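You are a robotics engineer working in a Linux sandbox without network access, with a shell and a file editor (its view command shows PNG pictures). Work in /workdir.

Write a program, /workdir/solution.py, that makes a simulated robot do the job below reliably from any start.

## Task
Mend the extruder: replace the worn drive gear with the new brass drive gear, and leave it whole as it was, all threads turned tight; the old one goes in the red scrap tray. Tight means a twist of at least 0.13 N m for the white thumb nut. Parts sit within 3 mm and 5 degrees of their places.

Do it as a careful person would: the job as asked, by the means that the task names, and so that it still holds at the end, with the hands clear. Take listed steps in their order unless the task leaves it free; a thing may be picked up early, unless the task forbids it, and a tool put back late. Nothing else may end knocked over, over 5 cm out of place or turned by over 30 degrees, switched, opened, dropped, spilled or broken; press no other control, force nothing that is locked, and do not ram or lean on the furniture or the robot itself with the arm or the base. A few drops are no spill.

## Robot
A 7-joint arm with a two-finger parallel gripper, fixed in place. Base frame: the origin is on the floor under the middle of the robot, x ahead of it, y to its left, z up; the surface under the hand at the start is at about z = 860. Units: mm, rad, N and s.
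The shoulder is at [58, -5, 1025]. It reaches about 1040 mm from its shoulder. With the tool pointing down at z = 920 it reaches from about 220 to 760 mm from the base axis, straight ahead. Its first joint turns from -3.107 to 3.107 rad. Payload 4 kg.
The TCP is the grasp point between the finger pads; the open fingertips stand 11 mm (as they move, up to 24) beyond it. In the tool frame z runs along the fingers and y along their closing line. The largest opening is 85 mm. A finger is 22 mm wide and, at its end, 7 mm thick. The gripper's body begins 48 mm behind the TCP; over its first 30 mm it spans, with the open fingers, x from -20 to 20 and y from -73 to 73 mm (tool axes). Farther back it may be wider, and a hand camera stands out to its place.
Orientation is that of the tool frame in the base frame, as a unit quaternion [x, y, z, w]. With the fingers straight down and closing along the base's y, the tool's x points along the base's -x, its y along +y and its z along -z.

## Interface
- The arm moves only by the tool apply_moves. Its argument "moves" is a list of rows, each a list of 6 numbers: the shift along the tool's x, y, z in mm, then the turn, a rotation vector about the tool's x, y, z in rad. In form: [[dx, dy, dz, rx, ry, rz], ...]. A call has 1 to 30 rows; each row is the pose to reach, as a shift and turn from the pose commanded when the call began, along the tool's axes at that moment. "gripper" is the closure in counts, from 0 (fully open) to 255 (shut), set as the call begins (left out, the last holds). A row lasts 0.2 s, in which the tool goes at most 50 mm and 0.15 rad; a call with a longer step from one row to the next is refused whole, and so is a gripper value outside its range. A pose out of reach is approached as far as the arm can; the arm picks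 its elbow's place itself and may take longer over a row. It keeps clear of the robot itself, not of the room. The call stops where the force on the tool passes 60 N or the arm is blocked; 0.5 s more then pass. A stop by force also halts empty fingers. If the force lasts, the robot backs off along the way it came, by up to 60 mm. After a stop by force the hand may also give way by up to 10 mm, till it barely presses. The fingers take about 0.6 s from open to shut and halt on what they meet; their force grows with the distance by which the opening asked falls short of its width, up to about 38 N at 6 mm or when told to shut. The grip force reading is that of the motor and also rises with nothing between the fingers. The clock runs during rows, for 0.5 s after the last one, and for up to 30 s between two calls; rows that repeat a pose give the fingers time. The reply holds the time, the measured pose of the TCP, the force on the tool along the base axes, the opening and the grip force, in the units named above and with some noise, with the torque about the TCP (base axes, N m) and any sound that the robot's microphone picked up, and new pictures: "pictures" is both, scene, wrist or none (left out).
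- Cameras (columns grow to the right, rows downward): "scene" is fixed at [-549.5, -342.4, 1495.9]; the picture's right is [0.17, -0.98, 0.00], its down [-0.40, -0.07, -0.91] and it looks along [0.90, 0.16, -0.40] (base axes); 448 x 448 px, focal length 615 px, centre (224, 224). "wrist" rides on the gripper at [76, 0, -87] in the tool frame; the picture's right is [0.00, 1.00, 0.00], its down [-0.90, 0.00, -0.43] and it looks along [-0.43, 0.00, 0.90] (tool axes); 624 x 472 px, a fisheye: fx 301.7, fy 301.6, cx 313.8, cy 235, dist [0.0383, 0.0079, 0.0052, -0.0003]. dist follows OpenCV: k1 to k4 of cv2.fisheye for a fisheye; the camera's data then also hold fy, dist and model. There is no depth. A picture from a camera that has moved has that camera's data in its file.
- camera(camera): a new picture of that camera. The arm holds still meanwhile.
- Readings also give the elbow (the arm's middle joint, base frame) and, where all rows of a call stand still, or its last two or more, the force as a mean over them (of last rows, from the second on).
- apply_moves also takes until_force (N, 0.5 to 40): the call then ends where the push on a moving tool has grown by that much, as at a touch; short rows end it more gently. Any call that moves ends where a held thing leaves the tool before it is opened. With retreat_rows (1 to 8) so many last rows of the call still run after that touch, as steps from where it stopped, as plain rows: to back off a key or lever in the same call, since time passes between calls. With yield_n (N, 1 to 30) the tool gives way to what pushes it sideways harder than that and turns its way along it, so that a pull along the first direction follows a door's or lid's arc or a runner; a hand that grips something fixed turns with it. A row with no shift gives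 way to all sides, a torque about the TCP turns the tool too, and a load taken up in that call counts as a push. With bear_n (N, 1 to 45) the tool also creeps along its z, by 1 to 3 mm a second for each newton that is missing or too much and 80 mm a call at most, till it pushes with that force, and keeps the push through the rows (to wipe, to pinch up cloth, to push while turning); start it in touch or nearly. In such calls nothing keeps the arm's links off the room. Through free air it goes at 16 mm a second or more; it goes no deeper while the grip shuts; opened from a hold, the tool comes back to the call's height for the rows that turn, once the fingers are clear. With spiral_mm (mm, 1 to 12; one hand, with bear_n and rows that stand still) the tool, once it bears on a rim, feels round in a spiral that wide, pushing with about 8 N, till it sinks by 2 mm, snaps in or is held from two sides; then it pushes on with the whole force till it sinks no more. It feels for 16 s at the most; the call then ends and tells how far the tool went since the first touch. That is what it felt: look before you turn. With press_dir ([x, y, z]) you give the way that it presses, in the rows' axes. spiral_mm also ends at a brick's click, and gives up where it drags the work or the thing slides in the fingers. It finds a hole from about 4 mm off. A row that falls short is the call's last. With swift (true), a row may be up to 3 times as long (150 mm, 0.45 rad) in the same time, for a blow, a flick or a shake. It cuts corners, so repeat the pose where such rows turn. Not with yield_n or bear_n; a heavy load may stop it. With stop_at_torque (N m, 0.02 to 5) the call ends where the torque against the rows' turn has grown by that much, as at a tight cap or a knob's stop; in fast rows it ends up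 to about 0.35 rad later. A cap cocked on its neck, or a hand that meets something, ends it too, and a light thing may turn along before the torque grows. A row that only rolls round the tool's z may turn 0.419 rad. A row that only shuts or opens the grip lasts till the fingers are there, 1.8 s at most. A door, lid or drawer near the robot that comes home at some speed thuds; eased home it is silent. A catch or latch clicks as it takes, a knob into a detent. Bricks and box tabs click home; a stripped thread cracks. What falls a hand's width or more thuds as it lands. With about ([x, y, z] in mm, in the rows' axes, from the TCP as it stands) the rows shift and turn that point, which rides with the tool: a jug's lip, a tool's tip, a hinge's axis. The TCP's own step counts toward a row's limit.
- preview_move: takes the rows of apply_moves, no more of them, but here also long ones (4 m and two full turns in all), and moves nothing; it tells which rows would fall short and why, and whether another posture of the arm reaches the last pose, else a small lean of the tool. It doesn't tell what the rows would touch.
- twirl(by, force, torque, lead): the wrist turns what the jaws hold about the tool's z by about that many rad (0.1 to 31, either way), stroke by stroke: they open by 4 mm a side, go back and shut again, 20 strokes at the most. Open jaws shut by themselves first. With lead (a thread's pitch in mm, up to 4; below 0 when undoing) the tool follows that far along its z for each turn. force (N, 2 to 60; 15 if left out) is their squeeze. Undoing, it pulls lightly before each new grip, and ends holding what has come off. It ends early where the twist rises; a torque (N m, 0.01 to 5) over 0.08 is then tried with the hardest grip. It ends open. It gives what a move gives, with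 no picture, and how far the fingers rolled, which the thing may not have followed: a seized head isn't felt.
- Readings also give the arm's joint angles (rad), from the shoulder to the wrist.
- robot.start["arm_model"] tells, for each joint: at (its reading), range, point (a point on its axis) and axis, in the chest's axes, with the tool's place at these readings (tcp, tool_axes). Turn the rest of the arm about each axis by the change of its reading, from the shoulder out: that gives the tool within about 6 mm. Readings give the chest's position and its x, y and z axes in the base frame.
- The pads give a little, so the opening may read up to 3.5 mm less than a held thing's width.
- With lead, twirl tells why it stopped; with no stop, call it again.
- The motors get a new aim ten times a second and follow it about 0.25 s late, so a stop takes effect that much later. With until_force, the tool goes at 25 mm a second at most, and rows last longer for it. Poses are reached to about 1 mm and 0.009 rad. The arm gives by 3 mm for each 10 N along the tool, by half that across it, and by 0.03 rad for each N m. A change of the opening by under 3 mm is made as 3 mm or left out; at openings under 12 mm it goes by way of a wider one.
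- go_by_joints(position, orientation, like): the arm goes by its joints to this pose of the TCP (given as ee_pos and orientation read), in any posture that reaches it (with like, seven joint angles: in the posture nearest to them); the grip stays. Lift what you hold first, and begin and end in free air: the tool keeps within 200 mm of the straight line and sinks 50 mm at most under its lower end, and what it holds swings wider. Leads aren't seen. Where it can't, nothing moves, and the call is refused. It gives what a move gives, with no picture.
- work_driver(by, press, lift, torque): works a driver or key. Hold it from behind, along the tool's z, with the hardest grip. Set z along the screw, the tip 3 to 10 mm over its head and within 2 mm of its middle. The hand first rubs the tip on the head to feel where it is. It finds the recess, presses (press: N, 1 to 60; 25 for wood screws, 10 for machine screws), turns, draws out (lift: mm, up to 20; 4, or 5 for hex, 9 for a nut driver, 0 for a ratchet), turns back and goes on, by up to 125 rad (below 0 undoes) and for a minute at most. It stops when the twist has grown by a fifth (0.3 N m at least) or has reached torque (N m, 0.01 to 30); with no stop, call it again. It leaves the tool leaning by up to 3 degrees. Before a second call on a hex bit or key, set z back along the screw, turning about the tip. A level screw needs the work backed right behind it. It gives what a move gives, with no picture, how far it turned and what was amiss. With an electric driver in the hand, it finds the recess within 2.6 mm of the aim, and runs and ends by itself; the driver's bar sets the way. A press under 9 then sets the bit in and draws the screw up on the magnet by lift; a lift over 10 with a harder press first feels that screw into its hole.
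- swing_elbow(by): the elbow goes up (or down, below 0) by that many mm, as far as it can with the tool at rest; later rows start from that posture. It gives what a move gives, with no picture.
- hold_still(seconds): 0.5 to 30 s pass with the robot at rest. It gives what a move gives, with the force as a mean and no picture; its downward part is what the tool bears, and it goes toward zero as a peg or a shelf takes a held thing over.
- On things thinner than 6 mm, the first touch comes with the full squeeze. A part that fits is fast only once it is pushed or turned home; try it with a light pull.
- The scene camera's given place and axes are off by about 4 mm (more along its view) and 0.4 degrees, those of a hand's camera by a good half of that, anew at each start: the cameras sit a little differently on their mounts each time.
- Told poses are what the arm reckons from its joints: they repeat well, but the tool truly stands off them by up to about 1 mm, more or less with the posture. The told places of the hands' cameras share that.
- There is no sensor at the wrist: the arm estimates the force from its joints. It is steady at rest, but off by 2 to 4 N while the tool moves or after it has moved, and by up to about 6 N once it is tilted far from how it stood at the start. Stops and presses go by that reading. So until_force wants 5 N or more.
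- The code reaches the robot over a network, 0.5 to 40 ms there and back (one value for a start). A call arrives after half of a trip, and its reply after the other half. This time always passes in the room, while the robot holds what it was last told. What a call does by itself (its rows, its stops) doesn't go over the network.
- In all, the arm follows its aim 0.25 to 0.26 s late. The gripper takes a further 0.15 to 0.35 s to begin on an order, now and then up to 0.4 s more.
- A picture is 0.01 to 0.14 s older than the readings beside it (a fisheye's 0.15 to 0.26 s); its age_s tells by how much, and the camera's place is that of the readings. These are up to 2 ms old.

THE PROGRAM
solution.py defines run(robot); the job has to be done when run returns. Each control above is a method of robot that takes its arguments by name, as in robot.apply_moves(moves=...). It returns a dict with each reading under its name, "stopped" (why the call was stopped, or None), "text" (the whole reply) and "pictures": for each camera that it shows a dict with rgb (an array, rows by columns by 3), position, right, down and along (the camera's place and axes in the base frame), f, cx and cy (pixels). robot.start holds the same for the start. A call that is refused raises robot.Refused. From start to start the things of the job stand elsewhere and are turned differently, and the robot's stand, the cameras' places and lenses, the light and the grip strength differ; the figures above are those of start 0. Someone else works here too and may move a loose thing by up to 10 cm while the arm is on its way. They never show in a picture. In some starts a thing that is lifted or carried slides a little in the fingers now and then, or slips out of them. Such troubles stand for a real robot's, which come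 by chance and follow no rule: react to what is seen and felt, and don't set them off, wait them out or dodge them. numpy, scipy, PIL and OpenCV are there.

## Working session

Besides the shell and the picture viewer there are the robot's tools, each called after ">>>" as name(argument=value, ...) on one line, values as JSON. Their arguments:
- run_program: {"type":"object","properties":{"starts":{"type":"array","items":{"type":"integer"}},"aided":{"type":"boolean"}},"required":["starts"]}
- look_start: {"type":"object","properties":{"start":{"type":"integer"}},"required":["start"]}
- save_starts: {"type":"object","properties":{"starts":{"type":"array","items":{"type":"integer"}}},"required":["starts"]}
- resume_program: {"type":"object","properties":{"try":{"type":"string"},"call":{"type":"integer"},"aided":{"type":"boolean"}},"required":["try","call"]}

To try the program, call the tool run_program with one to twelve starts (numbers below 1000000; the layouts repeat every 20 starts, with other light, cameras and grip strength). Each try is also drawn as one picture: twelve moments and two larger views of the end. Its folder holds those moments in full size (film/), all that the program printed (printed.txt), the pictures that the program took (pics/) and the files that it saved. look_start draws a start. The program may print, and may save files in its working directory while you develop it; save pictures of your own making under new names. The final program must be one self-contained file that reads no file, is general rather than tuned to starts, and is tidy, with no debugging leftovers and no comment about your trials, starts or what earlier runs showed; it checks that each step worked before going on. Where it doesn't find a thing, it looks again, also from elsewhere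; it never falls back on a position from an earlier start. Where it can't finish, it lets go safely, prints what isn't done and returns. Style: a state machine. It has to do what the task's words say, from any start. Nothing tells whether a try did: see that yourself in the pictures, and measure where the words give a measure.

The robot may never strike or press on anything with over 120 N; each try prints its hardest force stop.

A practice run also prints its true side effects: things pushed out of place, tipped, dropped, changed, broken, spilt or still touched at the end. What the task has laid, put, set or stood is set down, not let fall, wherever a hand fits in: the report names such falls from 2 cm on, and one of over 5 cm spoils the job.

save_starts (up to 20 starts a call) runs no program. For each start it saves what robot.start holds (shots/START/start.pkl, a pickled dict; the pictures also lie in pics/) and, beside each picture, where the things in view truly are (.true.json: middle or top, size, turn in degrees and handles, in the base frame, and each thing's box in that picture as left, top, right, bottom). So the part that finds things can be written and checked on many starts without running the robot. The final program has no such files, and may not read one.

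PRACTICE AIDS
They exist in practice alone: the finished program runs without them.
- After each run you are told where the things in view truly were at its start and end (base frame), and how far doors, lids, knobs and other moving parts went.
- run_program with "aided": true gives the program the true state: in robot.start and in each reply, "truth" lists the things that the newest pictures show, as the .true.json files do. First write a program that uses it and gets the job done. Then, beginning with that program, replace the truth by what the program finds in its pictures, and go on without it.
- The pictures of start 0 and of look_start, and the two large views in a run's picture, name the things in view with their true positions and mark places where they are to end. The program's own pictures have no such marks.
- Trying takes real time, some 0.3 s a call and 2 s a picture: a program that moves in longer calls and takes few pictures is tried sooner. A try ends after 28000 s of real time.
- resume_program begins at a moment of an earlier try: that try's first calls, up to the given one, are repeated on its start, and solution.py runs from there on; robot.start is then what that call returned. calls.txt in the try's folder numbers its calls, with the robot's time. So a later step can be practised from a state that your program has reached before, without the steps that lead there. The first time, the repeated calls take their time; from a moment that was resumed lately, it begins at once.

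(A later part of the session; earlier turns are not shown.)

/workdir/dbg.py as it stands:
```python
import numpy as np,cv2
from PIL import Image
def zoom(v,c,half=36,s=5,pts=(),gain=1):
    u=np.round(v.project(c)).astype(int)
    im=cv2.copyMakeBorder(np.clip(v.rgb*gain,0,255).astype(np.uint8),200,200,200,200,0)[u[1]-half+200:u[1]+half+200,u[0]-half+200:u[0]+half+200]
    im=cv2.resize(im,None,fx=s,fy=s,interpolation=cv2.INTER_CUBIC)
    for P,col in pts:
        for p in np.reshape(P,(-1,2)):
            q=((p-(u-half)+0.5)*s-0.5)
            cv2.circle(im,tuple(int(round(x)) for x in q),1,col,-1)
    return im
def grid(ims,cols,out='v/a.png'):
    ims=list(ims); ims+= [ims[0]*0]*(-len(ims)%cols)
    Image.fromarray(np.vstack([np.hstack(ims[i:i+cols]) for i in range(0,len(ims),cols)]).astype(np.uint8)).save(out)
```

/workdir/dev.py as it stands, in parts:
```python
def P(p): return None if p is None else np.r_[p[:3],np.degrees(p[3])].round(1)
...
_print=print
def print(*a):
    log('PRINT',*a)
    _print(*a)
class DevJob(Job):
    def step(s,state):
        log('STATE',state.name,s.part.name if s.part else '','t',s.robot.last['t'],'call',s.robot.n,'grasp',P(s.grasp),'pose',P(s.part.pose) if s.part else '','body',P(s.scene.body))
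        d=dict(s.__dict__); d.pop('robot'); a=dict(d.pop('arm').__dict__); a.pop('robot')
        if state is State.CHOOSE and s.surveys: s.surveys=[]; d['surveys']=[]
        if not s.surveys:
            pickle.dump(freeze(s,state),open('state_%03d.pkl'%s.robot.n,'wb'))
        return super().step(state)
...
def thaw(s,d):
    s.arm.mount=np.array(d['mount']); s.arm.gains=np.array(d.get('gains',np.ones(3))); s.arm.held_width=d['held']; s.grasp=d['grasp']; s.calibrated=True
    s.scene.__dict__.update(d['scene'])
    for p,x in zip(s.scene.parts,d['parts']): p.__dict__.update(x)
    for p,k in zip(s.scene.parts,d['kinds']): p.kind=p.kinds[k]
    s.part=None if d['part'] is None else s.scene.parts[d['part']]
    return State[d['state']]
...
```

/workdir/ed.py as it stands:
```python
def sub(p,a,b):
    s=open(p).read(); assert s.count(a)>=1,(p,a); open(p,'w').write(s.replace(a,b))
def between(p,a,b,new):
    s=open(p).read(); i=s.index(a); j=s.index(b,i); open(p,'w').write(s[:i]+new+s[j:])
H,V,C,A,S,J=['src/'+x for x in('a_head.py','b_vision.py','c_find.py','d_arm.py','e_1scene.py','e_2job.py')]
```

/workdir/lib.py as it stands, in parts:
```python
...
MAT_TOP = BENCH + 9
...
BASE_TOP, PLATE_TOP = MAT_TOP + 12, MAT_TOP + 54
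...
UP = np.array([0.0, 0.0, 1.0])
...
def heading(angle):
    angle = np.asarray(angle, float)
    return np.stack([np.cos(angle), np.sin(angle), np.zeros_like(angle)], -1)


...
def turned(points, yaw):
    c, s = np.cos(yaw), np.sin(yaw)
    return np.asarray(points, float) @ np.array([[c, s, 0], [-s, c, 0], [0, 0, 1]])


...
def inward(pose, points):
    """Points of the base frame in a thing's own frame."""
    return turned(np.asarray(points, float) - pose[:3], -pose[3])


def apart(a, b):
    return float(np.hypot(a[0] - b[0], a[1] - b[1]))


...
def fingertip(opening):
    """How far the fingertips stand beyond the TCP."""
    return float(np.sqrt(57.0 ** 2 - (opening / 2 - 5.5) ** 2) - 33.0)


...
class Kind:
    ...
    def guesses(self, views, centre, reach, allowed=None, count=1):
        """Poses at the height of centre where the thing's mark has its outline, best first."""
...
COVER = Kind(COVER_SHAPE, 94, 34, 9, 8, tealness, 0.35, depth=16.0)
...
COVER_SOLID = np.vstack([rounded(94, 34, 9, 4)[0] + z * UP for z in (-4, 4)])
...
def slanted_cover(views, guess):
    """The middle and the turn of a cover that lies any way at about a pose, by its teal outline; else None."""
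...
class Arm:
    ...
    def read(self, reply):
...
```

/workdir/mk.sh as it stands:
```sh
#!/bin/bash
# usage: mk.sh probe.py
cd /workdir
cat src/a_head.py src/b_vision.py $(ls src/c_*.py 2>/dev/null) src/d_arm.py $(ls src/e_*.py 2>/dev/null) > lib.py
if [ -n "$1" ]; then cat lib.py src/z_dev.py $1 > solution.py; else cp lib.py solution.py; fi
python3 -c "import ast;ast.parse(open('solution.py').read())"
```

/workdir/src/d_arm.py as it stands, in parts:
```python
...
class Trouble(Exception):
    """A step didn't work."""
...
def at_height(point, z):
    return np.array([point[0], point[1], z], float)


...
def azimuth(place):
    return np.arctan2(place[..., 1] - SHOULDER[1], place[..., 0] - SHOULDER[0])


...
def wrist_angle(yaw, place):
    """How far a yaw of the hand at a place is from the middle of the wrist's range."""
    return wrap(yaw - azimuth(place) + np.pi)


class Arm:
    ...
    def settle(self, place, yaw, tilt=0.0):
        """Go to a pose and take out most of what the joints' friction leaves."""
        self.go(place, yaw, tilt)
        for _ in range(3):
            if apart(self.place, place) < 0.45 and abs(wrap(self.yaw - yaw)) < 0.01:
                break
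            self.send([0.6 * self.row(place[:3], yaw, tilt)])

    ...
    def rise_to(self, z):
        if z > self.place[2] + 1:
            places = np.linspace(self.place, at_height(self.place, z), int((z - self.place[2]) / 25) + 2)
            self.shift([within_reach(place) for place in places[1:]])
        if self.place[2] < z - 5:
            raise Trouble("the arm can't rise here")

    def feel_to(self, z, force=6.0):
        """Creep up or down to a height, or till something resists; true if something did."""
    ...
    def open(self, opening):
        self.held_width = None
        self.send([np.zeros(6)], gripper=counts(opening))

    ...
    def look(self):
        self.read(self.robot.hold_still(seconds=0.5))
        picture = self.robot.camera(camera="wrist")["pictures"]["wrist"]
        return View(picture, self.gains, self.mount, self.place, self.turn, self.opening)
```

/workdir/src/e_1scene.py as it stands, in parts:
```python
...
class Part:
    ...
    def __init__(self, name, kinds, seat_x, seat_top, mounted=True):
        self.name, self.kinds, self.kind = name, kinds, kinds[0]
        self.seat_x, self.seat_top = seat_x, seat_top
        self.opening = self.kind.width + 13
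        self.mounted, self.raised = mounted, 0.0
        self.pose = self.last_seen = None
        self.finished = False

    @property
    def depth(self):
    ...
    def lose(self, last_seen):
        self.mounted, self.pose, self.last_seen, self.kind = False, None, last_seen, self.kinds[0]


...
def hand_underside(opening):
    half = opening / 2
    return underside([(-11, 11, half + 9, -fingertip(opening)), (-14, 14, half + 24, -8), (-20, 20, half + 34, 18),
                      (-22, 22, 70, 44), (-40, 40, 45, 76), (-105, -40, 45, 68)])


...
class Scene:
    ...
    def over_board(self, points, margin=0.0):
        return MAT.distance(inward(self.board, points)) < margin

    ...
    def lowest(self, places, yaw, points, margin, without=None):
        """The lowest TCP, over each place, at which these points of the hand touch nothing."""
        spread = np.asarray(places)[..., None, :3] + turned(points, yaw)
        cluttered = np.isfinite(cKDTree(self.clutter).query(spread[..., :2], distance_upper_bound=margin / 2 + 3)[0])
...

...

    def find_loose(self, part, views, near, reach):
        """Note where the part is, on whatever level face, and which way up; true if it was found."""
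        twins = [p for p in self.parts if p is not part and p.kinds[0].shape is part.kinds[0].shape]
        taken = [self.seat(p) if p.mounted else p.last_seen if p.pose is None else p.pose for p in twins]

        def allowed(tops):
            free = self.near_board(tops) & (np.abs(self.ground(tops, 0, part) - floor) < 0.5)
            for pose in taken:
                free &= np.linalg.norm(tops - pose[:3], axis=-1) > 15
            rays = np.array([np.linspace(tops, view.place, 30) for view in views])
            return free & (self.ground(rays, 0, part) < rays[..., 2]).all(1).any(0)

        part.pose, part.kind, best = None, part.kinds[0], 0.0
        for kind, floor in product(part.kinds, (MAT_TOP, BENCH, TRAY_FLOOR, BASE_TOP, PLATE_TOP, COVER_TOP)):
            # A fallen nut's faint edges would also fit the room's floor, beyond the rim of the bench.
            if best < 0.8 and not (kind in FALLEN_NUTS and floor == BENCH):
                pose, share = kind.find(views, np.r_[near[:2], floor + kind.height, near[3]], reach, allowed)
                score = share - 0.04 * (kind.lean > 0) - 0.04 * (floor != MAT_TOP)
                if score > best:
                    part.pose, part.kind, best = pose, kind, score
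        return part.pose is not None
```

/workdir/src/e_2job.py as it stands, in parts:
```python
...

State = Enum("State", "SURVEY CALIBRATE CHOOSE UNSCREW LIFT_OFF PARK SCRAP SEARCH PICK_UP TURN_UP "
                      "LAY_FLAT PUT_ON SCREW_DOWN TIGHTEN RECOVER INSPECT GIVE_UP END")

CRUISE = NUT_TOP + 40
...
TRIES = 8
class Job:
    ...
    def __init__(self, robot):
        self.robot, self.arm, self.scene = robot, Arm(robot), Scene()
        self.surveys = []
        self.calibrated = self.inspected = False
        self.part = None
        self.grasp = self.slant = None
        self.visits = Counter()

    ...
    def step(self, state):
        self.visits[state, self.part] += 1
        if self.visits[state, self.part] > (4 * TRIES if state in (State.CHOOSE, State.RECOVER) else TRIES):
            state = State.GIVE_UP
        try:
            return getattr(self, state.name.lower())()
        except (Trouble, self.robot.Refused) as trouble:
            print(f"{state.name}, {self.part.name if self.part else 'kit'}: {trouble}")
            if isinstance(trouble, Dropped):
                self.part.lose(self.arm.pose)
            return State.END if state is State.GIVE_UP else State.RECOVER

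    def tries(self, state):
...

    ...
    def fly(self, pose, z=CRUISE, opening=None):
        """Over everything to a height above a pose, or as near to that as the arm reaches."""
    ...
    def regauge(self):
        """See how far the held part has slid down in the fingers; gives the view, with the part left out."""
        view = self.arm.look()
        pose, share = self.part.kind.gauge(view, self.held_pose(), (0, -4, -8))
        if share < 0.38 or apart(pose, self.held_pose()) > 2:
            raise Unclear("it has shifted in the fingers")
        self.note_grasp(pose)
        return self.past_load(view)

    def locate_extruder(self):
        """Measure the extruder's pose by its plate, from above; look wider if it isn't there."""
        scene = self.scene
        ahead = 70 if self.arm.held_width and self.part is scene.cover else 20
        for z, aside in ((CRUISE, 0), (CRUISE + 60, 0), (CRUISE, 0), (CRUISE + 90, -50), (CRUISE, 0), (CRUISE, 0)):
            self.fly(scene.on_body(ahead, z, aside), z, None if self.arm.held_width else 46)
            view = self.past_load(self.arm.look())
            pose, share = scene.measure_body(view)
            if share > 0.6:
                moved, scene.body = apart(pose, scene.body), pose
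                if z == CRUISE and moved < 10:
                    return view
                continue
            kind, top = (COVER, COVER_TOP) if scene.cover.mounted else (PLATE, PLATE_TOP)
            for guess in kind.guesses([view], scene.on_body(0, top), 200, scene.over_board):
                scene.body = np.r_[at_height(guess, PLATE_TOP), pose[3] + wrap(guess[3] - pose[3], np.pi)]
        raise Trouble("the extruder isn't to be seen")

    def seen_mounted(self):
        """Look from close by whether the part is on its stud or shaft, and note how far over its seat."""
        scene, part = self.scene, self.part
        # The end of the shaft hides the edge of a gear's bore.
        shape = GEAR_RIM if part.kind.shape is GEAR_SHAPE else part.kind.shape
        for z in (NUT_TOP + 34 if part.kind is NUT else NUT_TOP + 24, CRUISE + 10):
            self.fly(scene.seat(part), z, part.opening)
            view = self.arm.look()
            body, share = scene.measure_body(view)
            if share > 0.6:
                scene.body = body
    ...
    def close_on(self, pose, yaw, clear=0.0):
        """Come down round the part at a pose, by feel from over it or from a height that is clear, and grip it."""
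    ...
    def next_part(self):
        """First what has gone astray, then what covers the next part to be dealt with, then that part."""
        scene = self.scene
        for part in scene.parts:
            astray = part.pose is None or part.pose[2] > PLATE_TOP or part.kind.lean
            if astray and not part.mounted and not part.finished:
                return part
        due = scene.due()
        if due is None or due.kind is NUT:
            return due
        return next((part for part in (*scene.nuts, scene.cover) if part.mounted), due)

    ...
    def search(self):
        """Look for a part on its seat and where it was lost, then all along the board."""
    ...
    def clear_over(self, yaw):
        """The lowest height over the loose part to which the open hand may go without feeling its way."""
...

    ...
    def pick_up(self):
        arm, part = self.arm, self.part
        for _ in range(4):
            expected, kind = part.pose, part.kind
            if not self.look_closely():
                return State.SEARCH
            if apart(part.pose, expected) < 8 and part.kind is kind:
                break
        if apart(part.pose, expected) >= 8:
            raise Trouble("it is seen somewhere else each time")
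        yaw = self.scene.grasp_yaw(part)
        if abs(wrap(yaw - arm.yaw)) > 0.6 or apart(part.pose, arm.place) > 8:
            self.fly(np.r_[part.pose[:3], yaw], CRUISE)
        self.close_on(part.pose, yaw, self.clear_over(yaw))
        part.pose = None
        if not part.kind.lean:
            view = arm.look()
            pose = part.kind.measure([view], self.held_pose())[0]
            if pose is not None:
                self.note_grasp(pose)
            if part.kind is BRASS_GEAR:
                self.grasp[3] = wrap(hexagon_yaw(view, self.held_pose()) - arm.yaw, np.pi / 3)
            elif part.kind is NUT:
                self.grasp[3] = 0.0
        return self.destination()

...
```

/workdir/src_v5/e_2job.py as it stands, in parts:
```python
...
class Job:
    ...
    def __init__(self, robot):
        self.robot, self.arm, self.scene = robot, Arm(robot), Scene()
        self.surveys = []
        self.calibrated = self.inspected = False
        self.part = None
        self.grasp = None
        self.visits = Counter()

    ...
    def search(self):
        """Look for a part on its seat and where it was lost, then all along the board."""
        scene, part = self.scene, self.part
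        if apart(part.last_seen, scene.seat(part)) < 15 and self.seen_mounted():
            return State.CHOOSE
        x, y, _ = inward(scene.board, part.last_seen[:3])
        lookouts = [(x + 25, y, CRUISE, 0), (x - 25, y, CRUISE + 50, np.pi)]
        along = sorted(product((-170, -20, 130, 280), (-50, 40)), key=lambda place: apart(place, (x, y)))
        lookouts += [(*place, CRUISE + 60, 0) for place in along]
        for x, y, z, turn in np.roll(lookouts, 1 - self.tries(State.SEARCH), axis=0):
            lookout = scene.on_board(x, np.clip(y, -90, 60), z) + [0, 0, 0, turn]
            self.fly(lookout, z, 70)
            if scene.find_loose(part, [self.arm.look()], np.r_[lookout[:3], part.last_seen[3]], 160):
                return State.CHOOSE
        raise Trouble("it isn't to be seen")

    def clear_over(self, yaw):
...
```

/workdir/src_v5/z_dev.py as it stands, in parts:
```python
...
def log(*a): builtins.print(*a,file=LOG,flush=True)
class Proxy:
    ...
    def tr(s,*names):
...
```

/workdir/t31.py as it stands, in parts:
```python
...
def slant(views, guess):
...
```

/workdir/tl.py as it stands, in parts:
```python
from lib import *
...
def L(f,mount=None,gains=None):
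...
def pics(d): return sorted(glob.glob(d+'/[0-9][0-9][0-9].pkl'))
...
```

```bash
cd /workdir; show(){ sed -n "/$2/,/$3/p" runs/031_start$1/log.txt | head -${4:-14} | grep -v bfit | sed -e 's/ q37[ 0-9.-]*//' -e 's/Tz [0-9.-]* //' | cut -c1-230; echo; }; show 10 "STATE LAY_FLAT" "STATE RECOVER"; show 13 "STATE LAY_FLAT" "STATE RECOVER"; show 16 "STATE LAY_FLAT" "STATE RECOVER" 9; show 17 "STATE LAY_FLAT" "STATE SEARCH" 14; show 12 "STATE PICK_UP cover" "STATE RECOVER" 30;  show 11 "STATE PICK_UP cover t 711" "STATE RECOVER" 30; python3 - <<'EOF'
from tl import *
def near(d,n): 
    fs=[f for f in pics('runs/031_start%d'%d) if int(f[-7:-4])<=n]; return L(fs[-1])
items=[(10,126,(280,-164,868)),(11,226,(542,-244,875)),(12,170,(465,-28,875)),(13,206,(584,-218,880)),(14,122,(500,-338,880)),(15,436,(655,-248,874)),(16,209,(640,-233,870)),(17,380,(553,-109,886))]
grid([zoom(near(d,n),np.array(c,float),125,2) for d,n,c in items],4)
EOF
```

```text
STATE LAY_FLAT cover t 563.2 call 126 grasp [  0.1   0.  -16.   -0.3] pose None body [ 381.5 -223.2  923.   234.2]
#127 mv {gripper:113,n:9,end:[18.24,23.88,0.16,-0.0,-0.0,-1.05]} | t 565.9 p [287.9, -141.0, 1031.8] ypr [72.4 -0.1 -0.1] F [-0.4, 0.0, 3.7] w 47.7 0.0
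#128 mv {n:4,end:[0.71,0.36,119.76,-0.0,0.0,-0.0]} | t 567.2 p [287.2, -141.6, 912.2] ypr [72.8 -0.   0.4] F [0.7, 0.4, 4.5] w 47.7 0.1
#129 mv {until_force:6.0,n:12,end:[0.01,-0.15,20.16,0.0,0.0,0.0]} | t 570.1 p [287.1, -141.9, 891.8] ypr [72.8  0.   0.3] F [1.1, 1.0, 2.6] w 47.7 0.1
#130 mv {gripper:255,n:1,end:[0.0,0.0,0.0,0.0,0.0,0.0]} | t 572.3 p [287.2, -142.1, 894.7] ypr [72.9  0.1  0.1] F [0.79, 1.32, 6.01] w 0.0 18.2stopped in row 1: the held thing left the tool; the commanded pose is now the measured 
PRINT LAY_FLAT, cover: the fingers didn't close on it
STATE RECOVER cover t 572.3 call 130 grasp [  0.1   0.  -16.   -0.3] pose None body [ 381.5 -223.2  923.   234.2]

STATE LAY_FLAT cover t 766.1 call 206 grasp [ 0.2  0.  -9.3 -0.1] pose None body [ 658.7 -193.1  923.   222.4]
#207 mv {gripper:116,n:10,end:[17.54,22.96,0.03,-0.0,-0.0,-1.3]} | t 768.8 p [580.4, -194.1, 1031.8] ypr [100.1  -0.4  -0.1] F [0.3, -0.2, 2.7] w 46.4 0.2
#208 mv {n:3,end:[1.0,0.72,78.79,-0.0,0.01,0.0]} | t 769.9 p [579.5, -195.2, 952.8] ypr [100.1   0.1   0.1] F [1.6, 1.1, 0.7] w 46.4 0.1
#209 mv {n:1,end:[-0.28,-0.31,-0.12,0.0,-0.0,0.0]} | t 770.7 p [580.4, -194.4, 952.9] ypr [100.1   0.2   0. ] F [3.1, -0.1, 0.4] w 46.4 0.0
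#210 mv {n:1,end:[0.1,0.3,-0.06,0.0,-0.0,0.0]} | t 771.4 p [579.5, -194.6, 952.9] ypr [100.1   0.2   0. ] F [2.3, -0.8, 0.3] w 46.4 0.0
#211 mv {until_force:6.0,n:12,end:[-0.06,-0.0,19.9,0.0,0.0,0.0]} | t 774.3 p [579.4, -194.6, 933.4] ypr [100.1   0.1   0.1] F [2.1, -0.3, 0.6] w 46.4 0.0
#212 mv {gripper:255,n:1,end:[0.0,0.0,0.0,0.0,0.0,0.0]} | t 775.6 p [579.4, -194.5, 933.4] ypr [100.1   0.2   0. ] F [2.14, -0.34, 0.53] w 0.0 26.8
PRINT LAY_FLAT, cover: the fingers didn't close on it
STATE RECOVER cover t 775.6 call 212 grasp [ 0.2  0.  -9.3 -0.1] pose None body [ 658.7 -193.1  923.   222.4]
STATE LAY_FLAT cover t 904.8 call 308 grasp [ -0.3  -0.3 -12.   -1.9] pose None body [ 659.  -193.4  923.   222.8]
#309 mv {gripper:115,n:11,end:[17.97,21.56,-0.31,0.0,-0.0,-1.32]} | t 907.6 p [578.8, -193.8, 1033.0] ypr [101.8  -0.3  -0. ] F [1.6, 1.2, 1.3] w 46.4 0.1
#310 mv {n:3,end:[1.08,0.2,80.0,-0.0,0.01,0.0]} | t 908.7 p [578.8, -195.2, 951.9] ypr [101.6   0.1   0.1] F [0.2, 1.0, 0.9] w 46.4 0.0
#311 mv {n:1,end:[-0.44,-0.07,-0.66,0.0,-0.0,0.0]} | t 909.5 p [579.0, -194.0, 953.4] ypr [101.6   0.2   0. ] F [0.3, 0.7, 0.5] w 46.4 0.0
#312 mv {n:1,end:[0.24,0.19,0.24,0.0,-0.0,0.0]} | t 910.2 p [579.0, -194.1, 953.3] ypr [101.6   0.1   0.2] F [0.4, 0.7, 0.5] w 46.4 0.1

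STATE LAY_FLAT cover t 680.6 call 209 grasp [  1.    0.2 -15.8 179.8] pose None body [ 562.9 -178.7  923.   199.3]
#210 mv {gripper:113,n:26,end:[51.65,-15.43,0.51,-0.0,0.01,2.92]} | t 686.6 p [612.6, -255.8, 1032.5] ypr [-140.5    0.     0. ] F [1.3, 0.1, -1.9] w 47.7 0.1
#211 mv {n:2,end:[-0.54,0.23,53.99,0.0,0.0,0.0]} | t 687.5 p [612.2, -256.5, 978.5] ypr [-140.7    0.    -0.1] F [1.0, 0.3, -0.8] w 47.7 0.1
#212 mv {until_force:6.0,n:12,end:[-0.01,0.04,19.99,0.0,0.0,0.0]} | t 690.4 p [612.1, -256.6, 957.7] ypr [-140.7    0.    -0.1] F [0.9, -0.6, 0.1] w 47.7 0.2
#213 mv {gripper:255,n:1,end:[0.0,0.0,0.0,0.0,0.0,0.0]} | t 692.0 p [612.1, -256.6, 957.7] ypr [-140.7    0.    -0.1] F [0.64, -0.56, 0.19] w 0.0 24.9
PRINT LAY_FLAT, cover: the fingers didn't close on it
STATE RECOVER cover t 692.0 call 213 grasp [  1.    0.2 -15.8 179.8] pose None body [ 562.9 -178.7  923.   199.3]
STATE LAY_FLAT cover t 821.3 call 303 grasp [  0.1   0.1 -14.6   0. ] pose None body [ 562.9 -178.7  923.   199.3]
#304 mv {gripper:113,n:26,end:[67.41,-19.83,0.39,-0.0,0.0,2.94]} | t 827.2 p [612.7, -256.9, 1032.1] ypr [-140.4    0.    -0.1] F [1.5, -0.4, -1.9] w 48.0 0.2

STATE LAY_FLAT cover t 575.3 call 125 grasp [  0.    0.  -15.5  -0.1] pose None body [ 521.  -175.7  923.   228.4]
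#126 mv {gripper:113,n:28,end:[5.17,24.35,0.05,0.0,0.0,2.66]} | t 581.8 p [462.6, -38.3, 1031.3] ypr [-113.4   -0.1   -0.5] F [-1.4, 0.5, -0.5] w 47.9 0.1
#127 mv {n:4,end:[1.0,0.57,124.05,-0.01,0.0,-0.0]} | t 583.1 p [462.9, -36.4, 908.2] ypr [-113.3   -0.1    0.1] F [-0.2, -0.5, 0.3] w 47.9 0.0
#128 mv {n:1,end:[-0.64,0.01,0.57,0.0,0.0,0.0]} | t 583.8 p [462.3, -37.7, 906.7] ypr [-113.4   -0.     0.3] F [-0.1, -0.1, 1.2] w 47.9 0.1
#129 mv {until_force:6.0,n:14,end:[0.01,-0.11,23.68,0.0,0.0,0.0]} | t 587.1 p [462.5, -37.7, 883.9] ypr [-113.4   -0.     0.3] F [-0.9, 1.0, 1.5] w 47.9 0.1
#130 mv {gripper:255,n:1,end:[0.0,0.0,0.0,0.0,0.0,0.0]} | t 588.7 p [462.4, -37.6, 884.0] ypr [-113.4   -0.     0.3] F [-0.95, 1.01, 1.51] w 34.9 42.2
#131 mv {until_force:8.0,n:14,end:[-0.01,0.11,-25.0,0.0,0.0,0.0]} | t 592.0 p [462.3, -37.0, 908.8] ypr [-113.4   -0.     0.3] F [-1.7, 2.1, -1.3] w 34.9 42.0
#132 mv {n:2,end:[-0.02,0.14,-30.73,0.0,0.0,0.0]} | t 593.7 p [462.2, -37.5, 939.3] ypr [-113.4   -0.     0.3] F [-2.0, 2.5, -2.1] w 34.9 41.7
#133 mv {n:3,end:[30.08,80.63,0.11,0.0,-0.0,0.38]} | t 594.9 p [548.6, -41.4, 939.8] ypr [-135.1   -0.4   -0.2] F [-1.8, 2.3, 0.2] w 34.9 42.3
#134 mv {until_force:6.0,n:26,end:[0.35,0.14,46.8,0.0,0.0,0.0]} | t 600.6 p [548.8, -41.7, 896.8] ypr [-134.9   -0.2   -0.2] F [-0.5, 2.3, 2.9] w 34.9 42.2stopped in row 26: the force on the tool changed by as much as was asked; t
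#135 mv {gripper:154,n:1,end:[0.0,0.0,0.0,0.0,0.0,0.0]} | t 602.1 p [548.8, -41.7, 896.7] ypr [-134.9   -0.2   -0.2] F [-0.25, 2.33, 2.13] w 33.8 0.2
#136 mv {until_force:15.0,n:3,end:[0.01,0.01,3.7,0.0,0.0,0.0]} | t 603.2 p [548.9, -41.7, 893.0] ypr [-134.9   -0.2   -0.2] F [-2.0, 0.3, 1.6] w 33.8 1.3
#137 mv {gripper:114,n:1,end:[0.0,0.0,0.0,0.0,0.0,0.0]} | t 604.3 p [548.8, -41.7, 893.0] ypr [-134.9    0.     0.3] F [-2.58, 0.71, 0.2] w 46.8 0.0
STATE SEARCH cover t 604.3 call 137 grasp [23.7  0.  -4.8  0. ] pose None body [ 521.  -175.7  923.   228.4]

STATE PICK_UP cover t 629.6 call 164 grasp [ -0.1  -0.5 -10.    5.6] pose [ 465.   -28.3  877.  -157.5] body [ 460.1 -108.3  923.   217.2]
#165 mv {n:1,end:[-0.04,0.02,-16.1,0.0,0.0,0.0]} | t 630.5 p [468.6, -103.0, 1002.1] ypr [-143.2   -0.1    0.2] F [0.6, -0.9, 0.6] w 33.6 0.1
#166 mv {gripper:114,n:3,end:[41.91,-61.92,-0.19,0.0,0.0,0.25]} | t 631.7 p [464.4, -28.1, 1002.6] ypr [-157.4   -0.1   -0.2] F [0.5, -2.1, 0.9] w 47.6 0.0
#167 mv {n:1,end:[0.53,0.55,26.6,-0.0,0.0,0.0]} | t 632.5 p [465.4, -27.8, 975.2] ypr [-157.4   -0.2   -0.3] F [0.6, -0.1, 0.6] w 47.6 0.0
#168 hold  | t 633.5 p [465.4, -28.0, 975.6] ypr [-157.4   -0.1   -0.2] F [0.54, -0.23, 0.81] w 47.6 0.0
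#169 picture
   close cover [ 465.4  -28.1  877.  -157.9] lean 0.0
   T extruder cover [466.0, -28.0, 873.0] -158.0 0 [869.0, 877.0]
#170 mv {n:1,end:[-0.01,0.11,-0.4,-0.0,0.0,0.01]} | t 634.6 p [465.4, -28.4, 976.0] ypr [-157.9   -0.3    0.2] F [0.9, -0.1, -0.9] w 47.6 0.0
#171 mv {until_force:6.0,n:30,end:[0.39,-0.26,83.0,0.0,0.0,0.0]} | t 640.8 p [465.0, -27.6, 904.4] ypr [-157.9   -0.     0.8] F [0.7, -0.8, -1.2] w 47.6 0.1stopped in row 28: the force on the tool changed by as much as was asked; 
#172 mv {until_force:6.0,n:7,end:[0.01,-0.16,11.4,0.0,0.0,0.0]} | t 641.7 p [465.1, -27.3, 904.8] ypr [-157.6   -0.1    0.4] F [0.2, 1.3, -0.6] w 47.3 0.0stopped in row 2: the force on the tool changed by as much as was asked; the
PRINT PICK_UP, cover: the fingers met something on the way down
STATE RECOVER cover t 641.7 call 172 grasp [ -0.1  -0.5 -10.    5.6] pose [ 465.4  -28.1  877.  -157.9] body [ 460.1 -108.3  923.   217.2]
STATE PICK_UP cover t 658.3 call 184 grasp [ -0.1  -0.5 -10.    5.6] pose [ 465.1  -28.1  877.  -157.9] body [ 460.1 -108.3  923.   217.2]
#185 mv {gripper:114,n:22,end:[24.97,0.0,49.53,-0.0,-0.0,-2.76]} | t 663.8 p [465.0, -28.7, 1001.0] ypr [-158.1   -0.     0.2] F [0.3, 0.3, -0.3] w 47.6 0.0
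#186 mv {n:1,end:[0.35,-0.58,25.0,0.0,0.0,-0.0]} | t 664.5 p [465.0, -27.8, 976.8] ypr [-158.1   -0.1    0.1] F [0.7, -1.0, 0.0] w 47.6 0.0
#187 hold  | t 665.6 p [464.8, -27.7, 976.8] ypr [-158.1   -0.     0.2] F [0.69, -1.0, 0.03] w 47.6 0.0
#188 picture
   close cover [ 465.4  -28.1  877.  -157.8] lean 0.0
   T extruder cover [466.0, -28.0, 873.0] -158.0 0 [869.0, 877.0]
#189 mv {n:1,end:[0.4,0.6,0.8,0.0,0.0,-0.01]} | t 666.6 p [466.1, -28.0, 976.0] ypr [-157.6    0.1   -0.3] F [1.0, -2.2, 0.3] w 47.6 0.1
#190 mv {n:1,end:[-0.42,-0.1,0.0,-0.0,-0.0,0.0]} | t 667.4 p [464.7, -28.0, 976.0] ypr [-157.6    0.2   -0.2] F [0.9, -2.1, -0.5] w 47.6 0.2
#191 mv {n:1,end:[0.36,0.22,0.0,-0.0,-0.0,0.0]} | t 668.1 p [466.1, -28.2, 976.2] ypr [-157.6   -0.2    0.2] F [0.3, -2.1, -0.8] w 47.6 0.0
#192 mv {n:1,end:[-0.37,-0.21,0.12,0.0,0.0,0.0]} | t 668.8 p [464.7, -27.9, 976.1] ypr [-157.6   -0.2    0.2] F [0.2, -1.9, -0.3] w 47.6 0.0
#193 mv {until_force:6.0,n:30,end:[0.23,-0.29,83.1,0.0,0.0,0.0]} | t 674.9 p [465.1, -27.1, 904.3] ypr [-157.6   -0.2    0.3] F [0.9, -1.6, 0.3] w 47.6 0.1stopped in row 28: the force on the tool changed by as much as was asked; t
#194 mv {until_force:6.0,n:7,end:[0.04,-0.06,11.3,0.0,0.0,0.0]} | t 676.0 p [465.3, -27.4, 904.4] ypr [-157.6   -0.1    0.4] F [1.1, -0.9, 1.5] w 47.6 0.0stopped in row 3: the force on the tool changed by as much as was asked; the

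STATE PICK_UP cover t 711.3 call 221 grasp [ -0.3   0.2 -16.8 180. ] pose [ 542.1 -244.1  877.  -146.2] body [ 550.1 -155.4  923.   216.7]
#222 mv {gripper:114,n:2,end:[26.77,0.46,-0.28,-0.0,-0.0,0.24]} | t 713.4 p [542.5, -243.8, 1001.7] ypr [-146.3    0.2    0.1] F [-1.1, -0.5, -1.4] w 47.6 0.0
#223 mv {n:2,end:[-0.66,-0.06,51.7,0.0,-0.0,-0.0]} | t 714.3 p [542.2, -244.3, 950.4] ypr [-146.3   -0.3    0.2] F [-0.5, 0.3, -0.9] w 47.6 0.0
#224 hold  | t 715.3 p [542.0, -244.3, 950.7] ypr [-146.3   -0.2    0.2] F [-0.37, 0.3, -1.17] w 47.6 0.0
#225 picture
   close cover [ 541.7 -244.2  877.  -146.2] lean 0.0
   T extruder cover [542.0, -244.0, 873.0] 34.0 180 [869.0, 877.0]
#226 mv {n:1,end:[-0.19,-0.21,0.7,0.0,0.0,-0.0]} | t 716.4 p [542.0, -244.4, 949.5] ypr [-146.3    0.1   -0.1] F [-0.1, 0.3, -1.3] w 47.6 0.1
#227 mv {until_force:6.0,n:30,end:[-0.14,0.08,56.5,0.0,0.0,0.0]} | t 722.7 p [541.2, -244.9, 902.3] ypr [-146.3    0.1   -0.2] F [-1.1, 0.2, 0.4] w 47.6 0.4stopped in row 29: the force on the tool changed by as much as was asked; 
#228 mv {until_force:6.0,n:6,end:[-0.01,0.04,9.3,0.0,0.0,0.0]} | t 724.1 p [541.2, -245.0, 902.3] ypr [-146.3    0.1   -0.2] F [-0.8, 0.4, 0.2] w 47.6 0.0stopped in row 4: the force on the tool changed by as much as was asked; the
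PRINT PICK_UP, cover: the fingers met something on the way down
STATE RECOVER cover t 724.1 call 228 grasp [ -0.3   0.2 -16.8 180. ] pose [ 541.7 -244.2  877.  -146.2] body [ 550.1 -155.4  923.   216.7]
```

View /workdir/v/a.png

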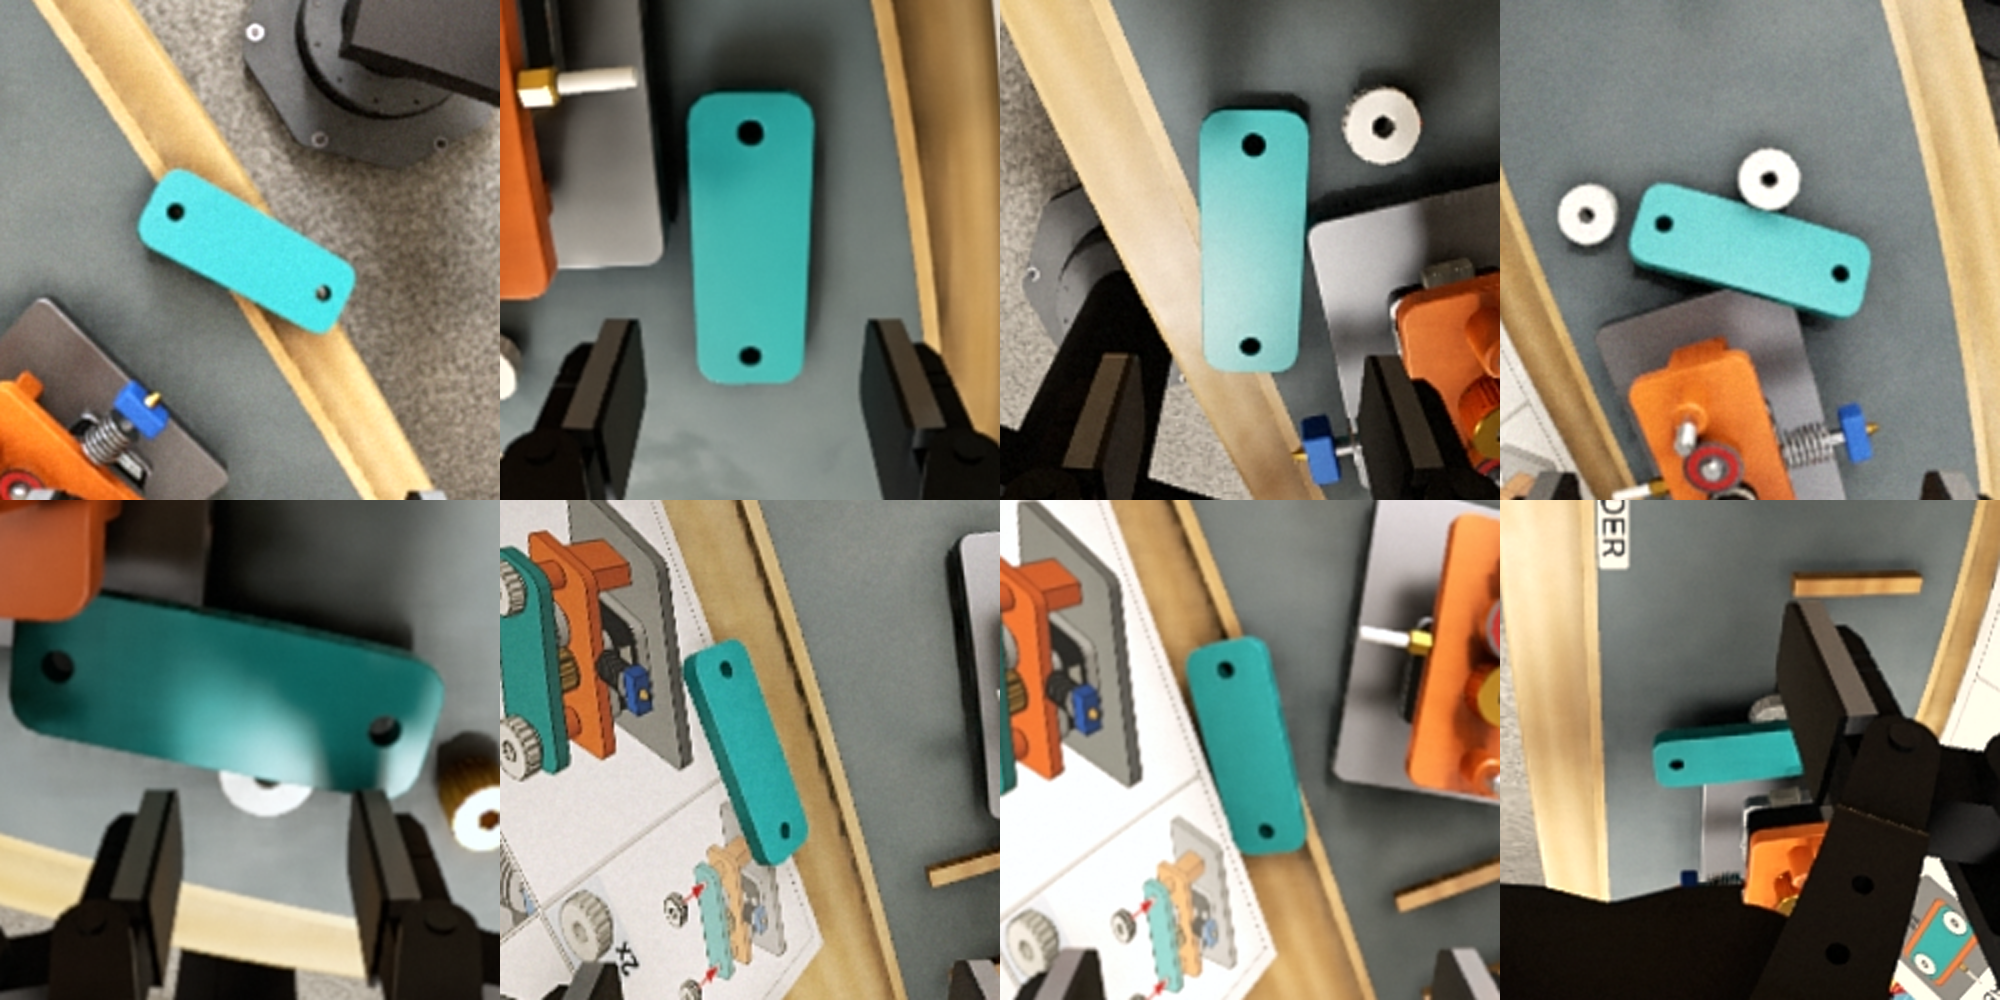

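```bash
cd /workdir; for d in runs/0{0,1,2,3}*; do f=$d/log.txt; [ -f $f ] || continue; grep -q INJECT $f && continue; grep -B3 "PRINT.*slipped out" $f | grep -E "PRINT|^#" | tail -n +2 | sed -e 's/ q37[ 0-9.-]*//' -e 's/Tz [0-9.-]* //' -e 's/ypr.*F \[[^]]*\]//' | cut -c1-170 | sed "s|^|$(basename $d) |"; done | tail -70; grep -l "slipped" runs/030*/printed.txt | xargs grep slipped; ls runs | cut -c1-3 | uniq -c | tr '\n' ' '
```

```text
016_start26 PRINT PUT_ON, brass gear: it slipped out of the fingers
016_start32 PRINT SCRAP, worn gear: it slipped out of the fingers
021_start62 #116 mv {n:2,end:[-0.08,0.04,-30.1,0.0,0.0,0.0]} | t 579.4 p [570.1, -235.2, 1002.7]  w 0.0 26.0stopped in row 2: the held thing left the tool; the commanded pose is now 
021_start62 PRINT SCRAP, worn gear: it slipped out of the fingers
021_start64 PRINT PUT_ON, cover: it slipped out of the fingers
023_start72 #151 mv {n:2,end:[54.07,4.12,-0.17,-0.0,-0.0,0.05]} | t 618.8 p [359.2, -188.6, 934.2]  w 0.0 31.5stopped in row 1: the held thing left the tool; the commanded pose is no
023_start72 PRINT PUT_ON, brass gear: it slipped out of the fingers
029_start120 #103 mv {n:2,end:[-0.25,-0.11,67.5,0.0,-0.0,-0.0]} | t 545.8 p [539.4, -227.8, 930.6]  w 34.0 33.2
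029_start120 #104 mv {n:2,end:[-47.13,1.44,-0.49,0.0,-0.0,0.06]} | t 546.9 p [508.1, -263.6, 931.6]  w 0.0 26.4stopped in row 2: the held thing left the tool; the commanded pose is no
029_start120 PRINT PARK, cover: it slipped out of the fingers
029_start175 #123 mv {n:3,end:[-86.35,16.04,-0.09,-0.0,-0.0,-0.03]} | t 569.0 p [508.8, -204.0, 1002.1]  w 0.0 29.6heard: thud ; stopped in row 3: the held thing left the tool; the co
029_start175 PRINT SCRAP, worn gear: it slipped out of the fingers
029_start175 #154 mv {n:1,end:[4.93,-1.23,-0.39,-0.0,-0.0,-0.08]} | t 609.1 p [475.5, -174.2, 1001.9]  w 19.6 36.7
029_start175 #155 mv {n:2,end:[0.06,-0.12,67.4,0.0,0.0,0.0]} | t 610.0 p [476.5, -174.0, 934.8]  w 19.6 37.1
029_start175 #156 mv {n:24,end:[237.76,-39.22,-0.63,-0.01,0.0,-3.06]} | t 612.5 p [423.3, -259.1, 935.3]  w 0.0 29.5stopped in row 11: the held thing left the tool; the commanded pose
029_start175 PRINT SCRAP, worn gear: it slipped out of the fingers
PARK, first thumb nut: it slipped out of the fingers
PUT_ON, cover: it slipped out of the fingers
      1 002       1 003       1 004       6 005       3 006       1 007       1 008       1 009       1 010       1 011      12 012       4 013       1 014       2 015       8 016       8 017       4 018       1 019       4 020      10 021       4 022      10 023      10 029      10 030       8 031 
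```

```bash
cd /workdir; mkdir -p src_v6 && cp src/* src_v6/; cp src_v5/d_arm.py src_v5/e_1scene.py src_v5/e_2job.py src/; python3 - <<'EOF'
from ed import *
sub(S,'''        self.finished = False

    @property''','''        self.finished = self.stuck = False
        self.missed = 0

    @property''')
sub(S,'''    def find_loose(self''','''    def drag_way(self, middle, turn):
        """The pose in which shut fingers press on the cover, and the shift that takes it toward open mat."""
        solid, hand = middle + turn.apply(COVER_SOLID), hand_underside(0)

        def crowding(way):
            points = solid + np.linspace(way / 4, way, 4)[:, None]
            taken = self.lowest(points, 0, np.zeros((1, 3)), 8) > MAT_TOP
            return np.mean(taken | ~self.over_board(points, -12))

        def cost(pose):
            lacking = self.lowest([pose[:3], pose[:3] + shift], pose[3], hand, 4).max() - pose[2]
            return max(lacking, -3) + 0.2 * apart(pose, middle + shift / 3) + abs(wrist_angle(pose[3], pose)) / 3

        shift = min(45 * heading(np.arange(24) * np.pi / 12), key=crowding)
        spots = middle + turn.apply([(x, y, 0) for x in range(-36, 37, 12) for y in (-8, 0, 8)])
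        yaws = azimuth(middle) + np.pi + np.linspace(-2.4, 2.4, 13)
        return min((np.r_[spot + (4 + fingertip(0)) * UP, yaw] for spot in spots for yaw in yaws), key=cost), shift

    def find_loose(self''')
sub(J,'''SEARCH PICK_UP TURN_UP "
                      "PUT_ON''','''SEARCH DRAG_OUT PICK_UP "
                      "TURN_UP PUT_ON''')
sub(J,'''        self.grasp = None
''','''        self.grasp = self.slant = None
''')
sub(J,'''        if self.visits[state, self.part] > (4 * TRIES if state in (State.CHOOSE, State.RECOVER) else TRIES):
''','''        routine = state in (State.CHOOSE, State.SEARCH, State.RECOVER)
        if self.tries(state) > (4 * TRIES if routine else TRIES):
''')
sub(J,'''        """First what has gone astray, then what covers the next part to be dealt with, then that part."""
        scene = self.scene
        for part in scene.parts:
            astray = part.pose is None or part.pose[2] > PLATE_TOP or part.kind.lean
            if astray and not part.mounted and not part.finished:
                return part
''','''        """First what is lost or astray, then what covers the next part to be dealt with, then that part."""
        scene = self.scene
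        astray = [part for part in scene.parts if not part.mounted and not part.finished
                  and (part.pose is None or part.pose[2] > PLATE_TOP or part.kind.lean)]
        if astray:
            # A part that a search has missed may lie under another one.
            return min(astray, key=lambda part: (part.missed, part.pose is not None))
''')
sub(J,'''            if scene.find_loose(part, [self.arm.look()], np.r_[lookout[:3], part.last_seen[3]], 160):
                return State.CHOOSE
        raise Trouble("it isn't to be seen")
''','''            view = self.arm.look()
            if not part.stuck and scene.find_loose(part, [view], np.r_[lookout[:3], part.last_seen[3]], 160):
                part.missed = 0
                return State.CHOOSE
            if part is scene.cover and self.seen_slanted(view):
                return State.DRAG_OUT
        part.missed, part.stuck = part.missed + 1, False
        if part.missed > 3:
            return State.GIVE_UP
        raise Trouble("it isn't to be seen")

    def seen_slanted(self, view):
        """Look from all round at a teal patch in a view; true if it is the cover, and note how that lies."""
        self.slant = None
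        for guess in COVER.guesses([view], at_height(view.tcp, PLATE_TOP - 20), 160, self.scene.near_board):
            views = []
            for yaw in azimuth(guess) + np.pi + np.array([2.3, 0.8, -0.8, -2.3]):
                self.fly(np.r_[guess[:3] + 20 * heading(yaw), yaw], CRUISE + 30)
                views.append(self.arm.look())
            self.slant = slanted_cover(views, guess)
        return self.slant is not None

    def drag_out(self):
        """With shut fingertips, slide a cover that leans or is hemmed in onto open mat."""
        arm, cover = self.arm, self.part
        pose, shift = self.scene.drag_way(*self.slant)
        self.fly(pose, CRUISE + 30, 0)
        arm.settle(pose + [0, 0, 35, 0], pose[3])
        arm.feel_to(pose[2] - 5)
        arm.shift(arm.place + np.linspace(shift / 25, shift, 25), bear_n=8)
        arm.rise_to(CRUISE)
        cover.lose(np.r_[self.slant[0] + shift, cover.last_seen[3]])
        cover.stuck = False
        return State.RECOVER
''')
sub(J,'''        self.close_on(part.pose, yaw, self.clear_over(yaw))
        part.pose = None
''','''        part.stuck = part is self.scene.cover
        self.close_on(part.pose, yaw, self.clear_over(yaw))
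        part.pose, part.stuck = None, False
''')
EOF
cat > mkres.py <<'EOF'
import pickle,re,sys
cases={10:110,11:228,12:172,13:191,14:105,15:420,16:195,17:242}
import glob
for s in (10,11,12,13,14,15,16,17):
    print(s,[ (l.split()[1],l.split()[2],int(re.search(r'call (\d+)',l).group(1))) for l in open(f'runs/031_start{s}/log.txt') if l.startswith('STATE RECOVER')][:12])
EOF
python3 mkres.py; grep -h -A40 "STATE SEARCH cover" runs/031_start1{1,2,3,4,6,7}/log.txt | awk '/^STATE/{on=($2=="SEARCH"&&$3=="cover")} on&&/bfit/{print $NF, $(NF-2)}' | sort -n | awk '{printf "%s@%s ",$1,$2}'
```

```text
10 [('RECOVER', 'cover', 101), ('RECOVER', 'cover', 130), ('RECOVER', 'cover', 169), ('RECOVER', 'cover', 210), ('RECOVER', 'cover', 251), ('RECOVER', 'cover', 290), ('RECOVER', 'cover', 333), ('RECOVER', 'cover', 400)]
11 [('RECOVER', 'cover', 99), ('RECOVER', 'cover', 184), ('RECOVER', 'cover', 209), ('RECOVER', 'cover', 228), ('RECOVER', 'cover', 247), ('RECOVER', 'cover', 267), ('RECOVER', 'cover', 310), ('RECOVER', 'cover', 349), ('RECOVER', 'cover', 396)]
12 [('RECOVER', 'cover', 101), ('RECOVER', 'cover', 172), ('RECOVER', 'cover', 194), ('RECOVER', 'cover', 213), ('RECOVER', 'cover', 234), ('RECOVER', 'cover', 252), ('RECOVER', 'cover', 286), ('RECOVER', 'cover', 343), ('RECOVER', 'cover', 395)]
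13 [('RECOVER', 'cover', 101), ('RECOVER', 'first', 144), ('RECOVER', 'first', 182), ('RECOVER', 'cover', 212), ('RECOVER', 'cover', 284), ('RECOVER', 'cover', 314), ('RECOVER', 'cover', 342)]
14 [('RECOVER', 'cover', 102), ('RECOVER', 'second', 130), ('RECOVER', 'second', 154), ('RECOVER', 'second', 176), ('RECOVER', 'second', 219), ('RECOVER', 'second', 253), ('RECOVER', 'brass', 309), ('RECOVER', 'cover', 351)]
15 [('RECOVER', 'cover', 102), ('RECOVER', 'first', 120), ('RECOVER', 'cover', 251), ('RECOVER', 'first', 312), ('RECOVER', 'cover', 348), ('RECOVER', 'cover', 375), ('RECOVER', 'cover', 405), ('RECOVER', 'cover', 443), ('RECOVER', 'cover', 480), ('RECOVER', 'cover', 515), ('RECOVER', 'cover', 575), ('RECOVER', 'cover', 612)]
16 [('RECOVER', 'cover', 100), ('RECOVER', 'cover', 185), ('RECOVER', 'cover', 213), ('RECOVER', 'cover', 235), ('RECOVER', 'cover', 280), ('RECOVER', 'cover', 308), ('RECOVER', 'cover', 335), ('RECOVER', 'cover', 363), ('RECOVER', 'cover', 425), ('RECOVER', 'cover', 480)]
17 [('RECOVER', 'cover', 101), ('RECOVER', 'cover', 211), ('RECOVER', 'cover', 239), ('RECOVER', 'first', 283), ('RECOVER', 'first', 364)]
0.56@877. 0.57@40. 0.57@877. 0.58@41. 0.64@868. 0.66@877. 0.69@868. 0.69@877. 0.71@877. 0.75@34. 0.78@22. 0.82@877. 0.92@56. 0.92@877. 0.92@877. 0.92@877. 0.93@877. 0.93@877. 0.94@877. 0.96@877. 0.97@877. 0.98@877. 0.98@877. 0.99@877. 0.99@877. 1.0@877. 
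```

```bash
cd /workdir; python3 - <<'EOF'
from ed import *
sub(S,'''        self.finished = self.stuck = False
        self.missed = 0
''','''        self.finished = False
        self.misses = 0
''')
sub(J,'''            # A part that a search has missed may lie under another one.
            return min(astray, key=lambda part: (part.missed, part.pose is not None))''','''            # A part that the eye or the fingers have missed may lie under another one.
            return min(astray, key=lambda part: (part.misses, part.pose is not None))''')
between(J,'''            if not part.stuck and scene.find_loose''','''    def drag_out(self):''','''            if part is scene.cover and self.seen_awkward(view):
                return State.DRAG_OUT
            if scene.find_loose(part, [view], np.r_[lookout[:3], part.last_seen[3]], 160):
                part.misses = 0
                return State.CHOOSE
        part.misses += 1
        if part.misses > 3:
            return State.GIVE_UP
        raise Trouble("it isn't to be seen")

    def seen_awkward(self, view):
        """Look from all round at a teal patch in a view; true if it is the cover, at a slant or missed before."""
        self.slant = None
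        for guess in COVER.guesses([view], at_height(view.tcp, PLATE_TOP - 20), 160, self.scene.near_board):
            views = []
            for yaw in azimuth(guess) + np.pi + np.array([2.3, 0.8, -0.8, -2.3]):
                self.fly(np.r_[guess[:3] + 20 * heading(yaw), yaw], CRUISE + 30)
                views.append(self.arm.look())
            self.slant = slanted_cover(views, guess)
        return self.slant and (self.part.misses or np.ptp(self.slant[1].apply(COVER_SOLID)[:, 2]) > 15)

''')
sub(J,'''        cover.stuck = False
''','''        cover.misses = 0
''')
sub(J,'''        part.stuck = part is self.scene.cover
        self.close_on(part.pose, yaw, self.clear_over(yaw))
        part.pose, part.stuck = None, False
''','''        part.misses += 1
        self.close_on(part.pose, yaw, self.clear_over(yaw))
        part.pose, part.misses = None, 0
''')
EOF
cat > mkres.py <<'EOF'
import pickle,re,sys
import numpy as np
cases=[(10,101),(11,228),(12,172),(13,101),(13,212),(14,102),(15,405),(16,185),(17,239)]
D={}
for s,n in cases:
    line=[l for l in open(f'runs/031_start{s}/log.txt') if l.startswith(f'#{n} ')][0]
    t=float(re.search(r'\| t ([0-9.]+)',line).group(1))
    D[(s,n,t)]=open(f'runs/031_start{s}/state_{n:03d}.pkl','rb').read()
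open('p14.py','w').write('CASES=%r\n'%D+'''
_sc=slanted_cover
def slanted_cover(views,guess):
    r=_sc(views,guess)
    log('   SLANT',P(guess),'->',None if r is None else (r[0],np.degrees(r[1].as_euler('ZYX'))))
    PROXY[0].tr('cover')
    return r
PROXY=[None]
class Inject(DevJob):
    def destination(s):
        if s.part is s.scene.cover: log('RECOVERED'); _print('RECOVERED'); return State.END
        return super().destination()
    def choose(s):
        n=super().choose()
        if s.part is s.scene.worn or (s.part is s.scene.brass and n is State.PICK_UP and not s.part.kind.lean):
            s.part=s.scene.cover; return State.PICK_UP
        return n
    def drag_out(s):
        pose,shift=s.scene.drag_way(*s.slant); log('   DRAG',P(pose),shift,'board',inward(s.scene.board,s.slant[0]),turned(shift,-s.scene.board[3]))
        return super().drag_out()
def run(robot):
    r=Proxy(robot); PROXY[0]=r; j=Inject(r); r.mount=lambda:j.arm.mount; r.gains=lambda:j.arm.gains
    key=min(CASES,key=lambda k:abs(k[2]-robot.start['t'])); log('INJECT',key)
    state=thaw(j,pickle.loads(CASES[key]))
    if key[0] in (11,12): j.scene.cover.misses=1
    while state is not State.END:
        if r.n>130: log('CUT'); _print('CUT'); return
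        state=j.step(state)
''')
print(list(D))
EOF
python3 mkres.py; ./mk.sh "dev.py p14.py"
```

```text
[(10, 101, 531.8), (11, 228, 724.1), (12, 172, 641.7), (13, 101, 536.6), (13, 212, 775.6), (14, 102, 538.6), (15, 405, 1089.8), (16, 185, 649.0), (17, 239, 727.0)]
```

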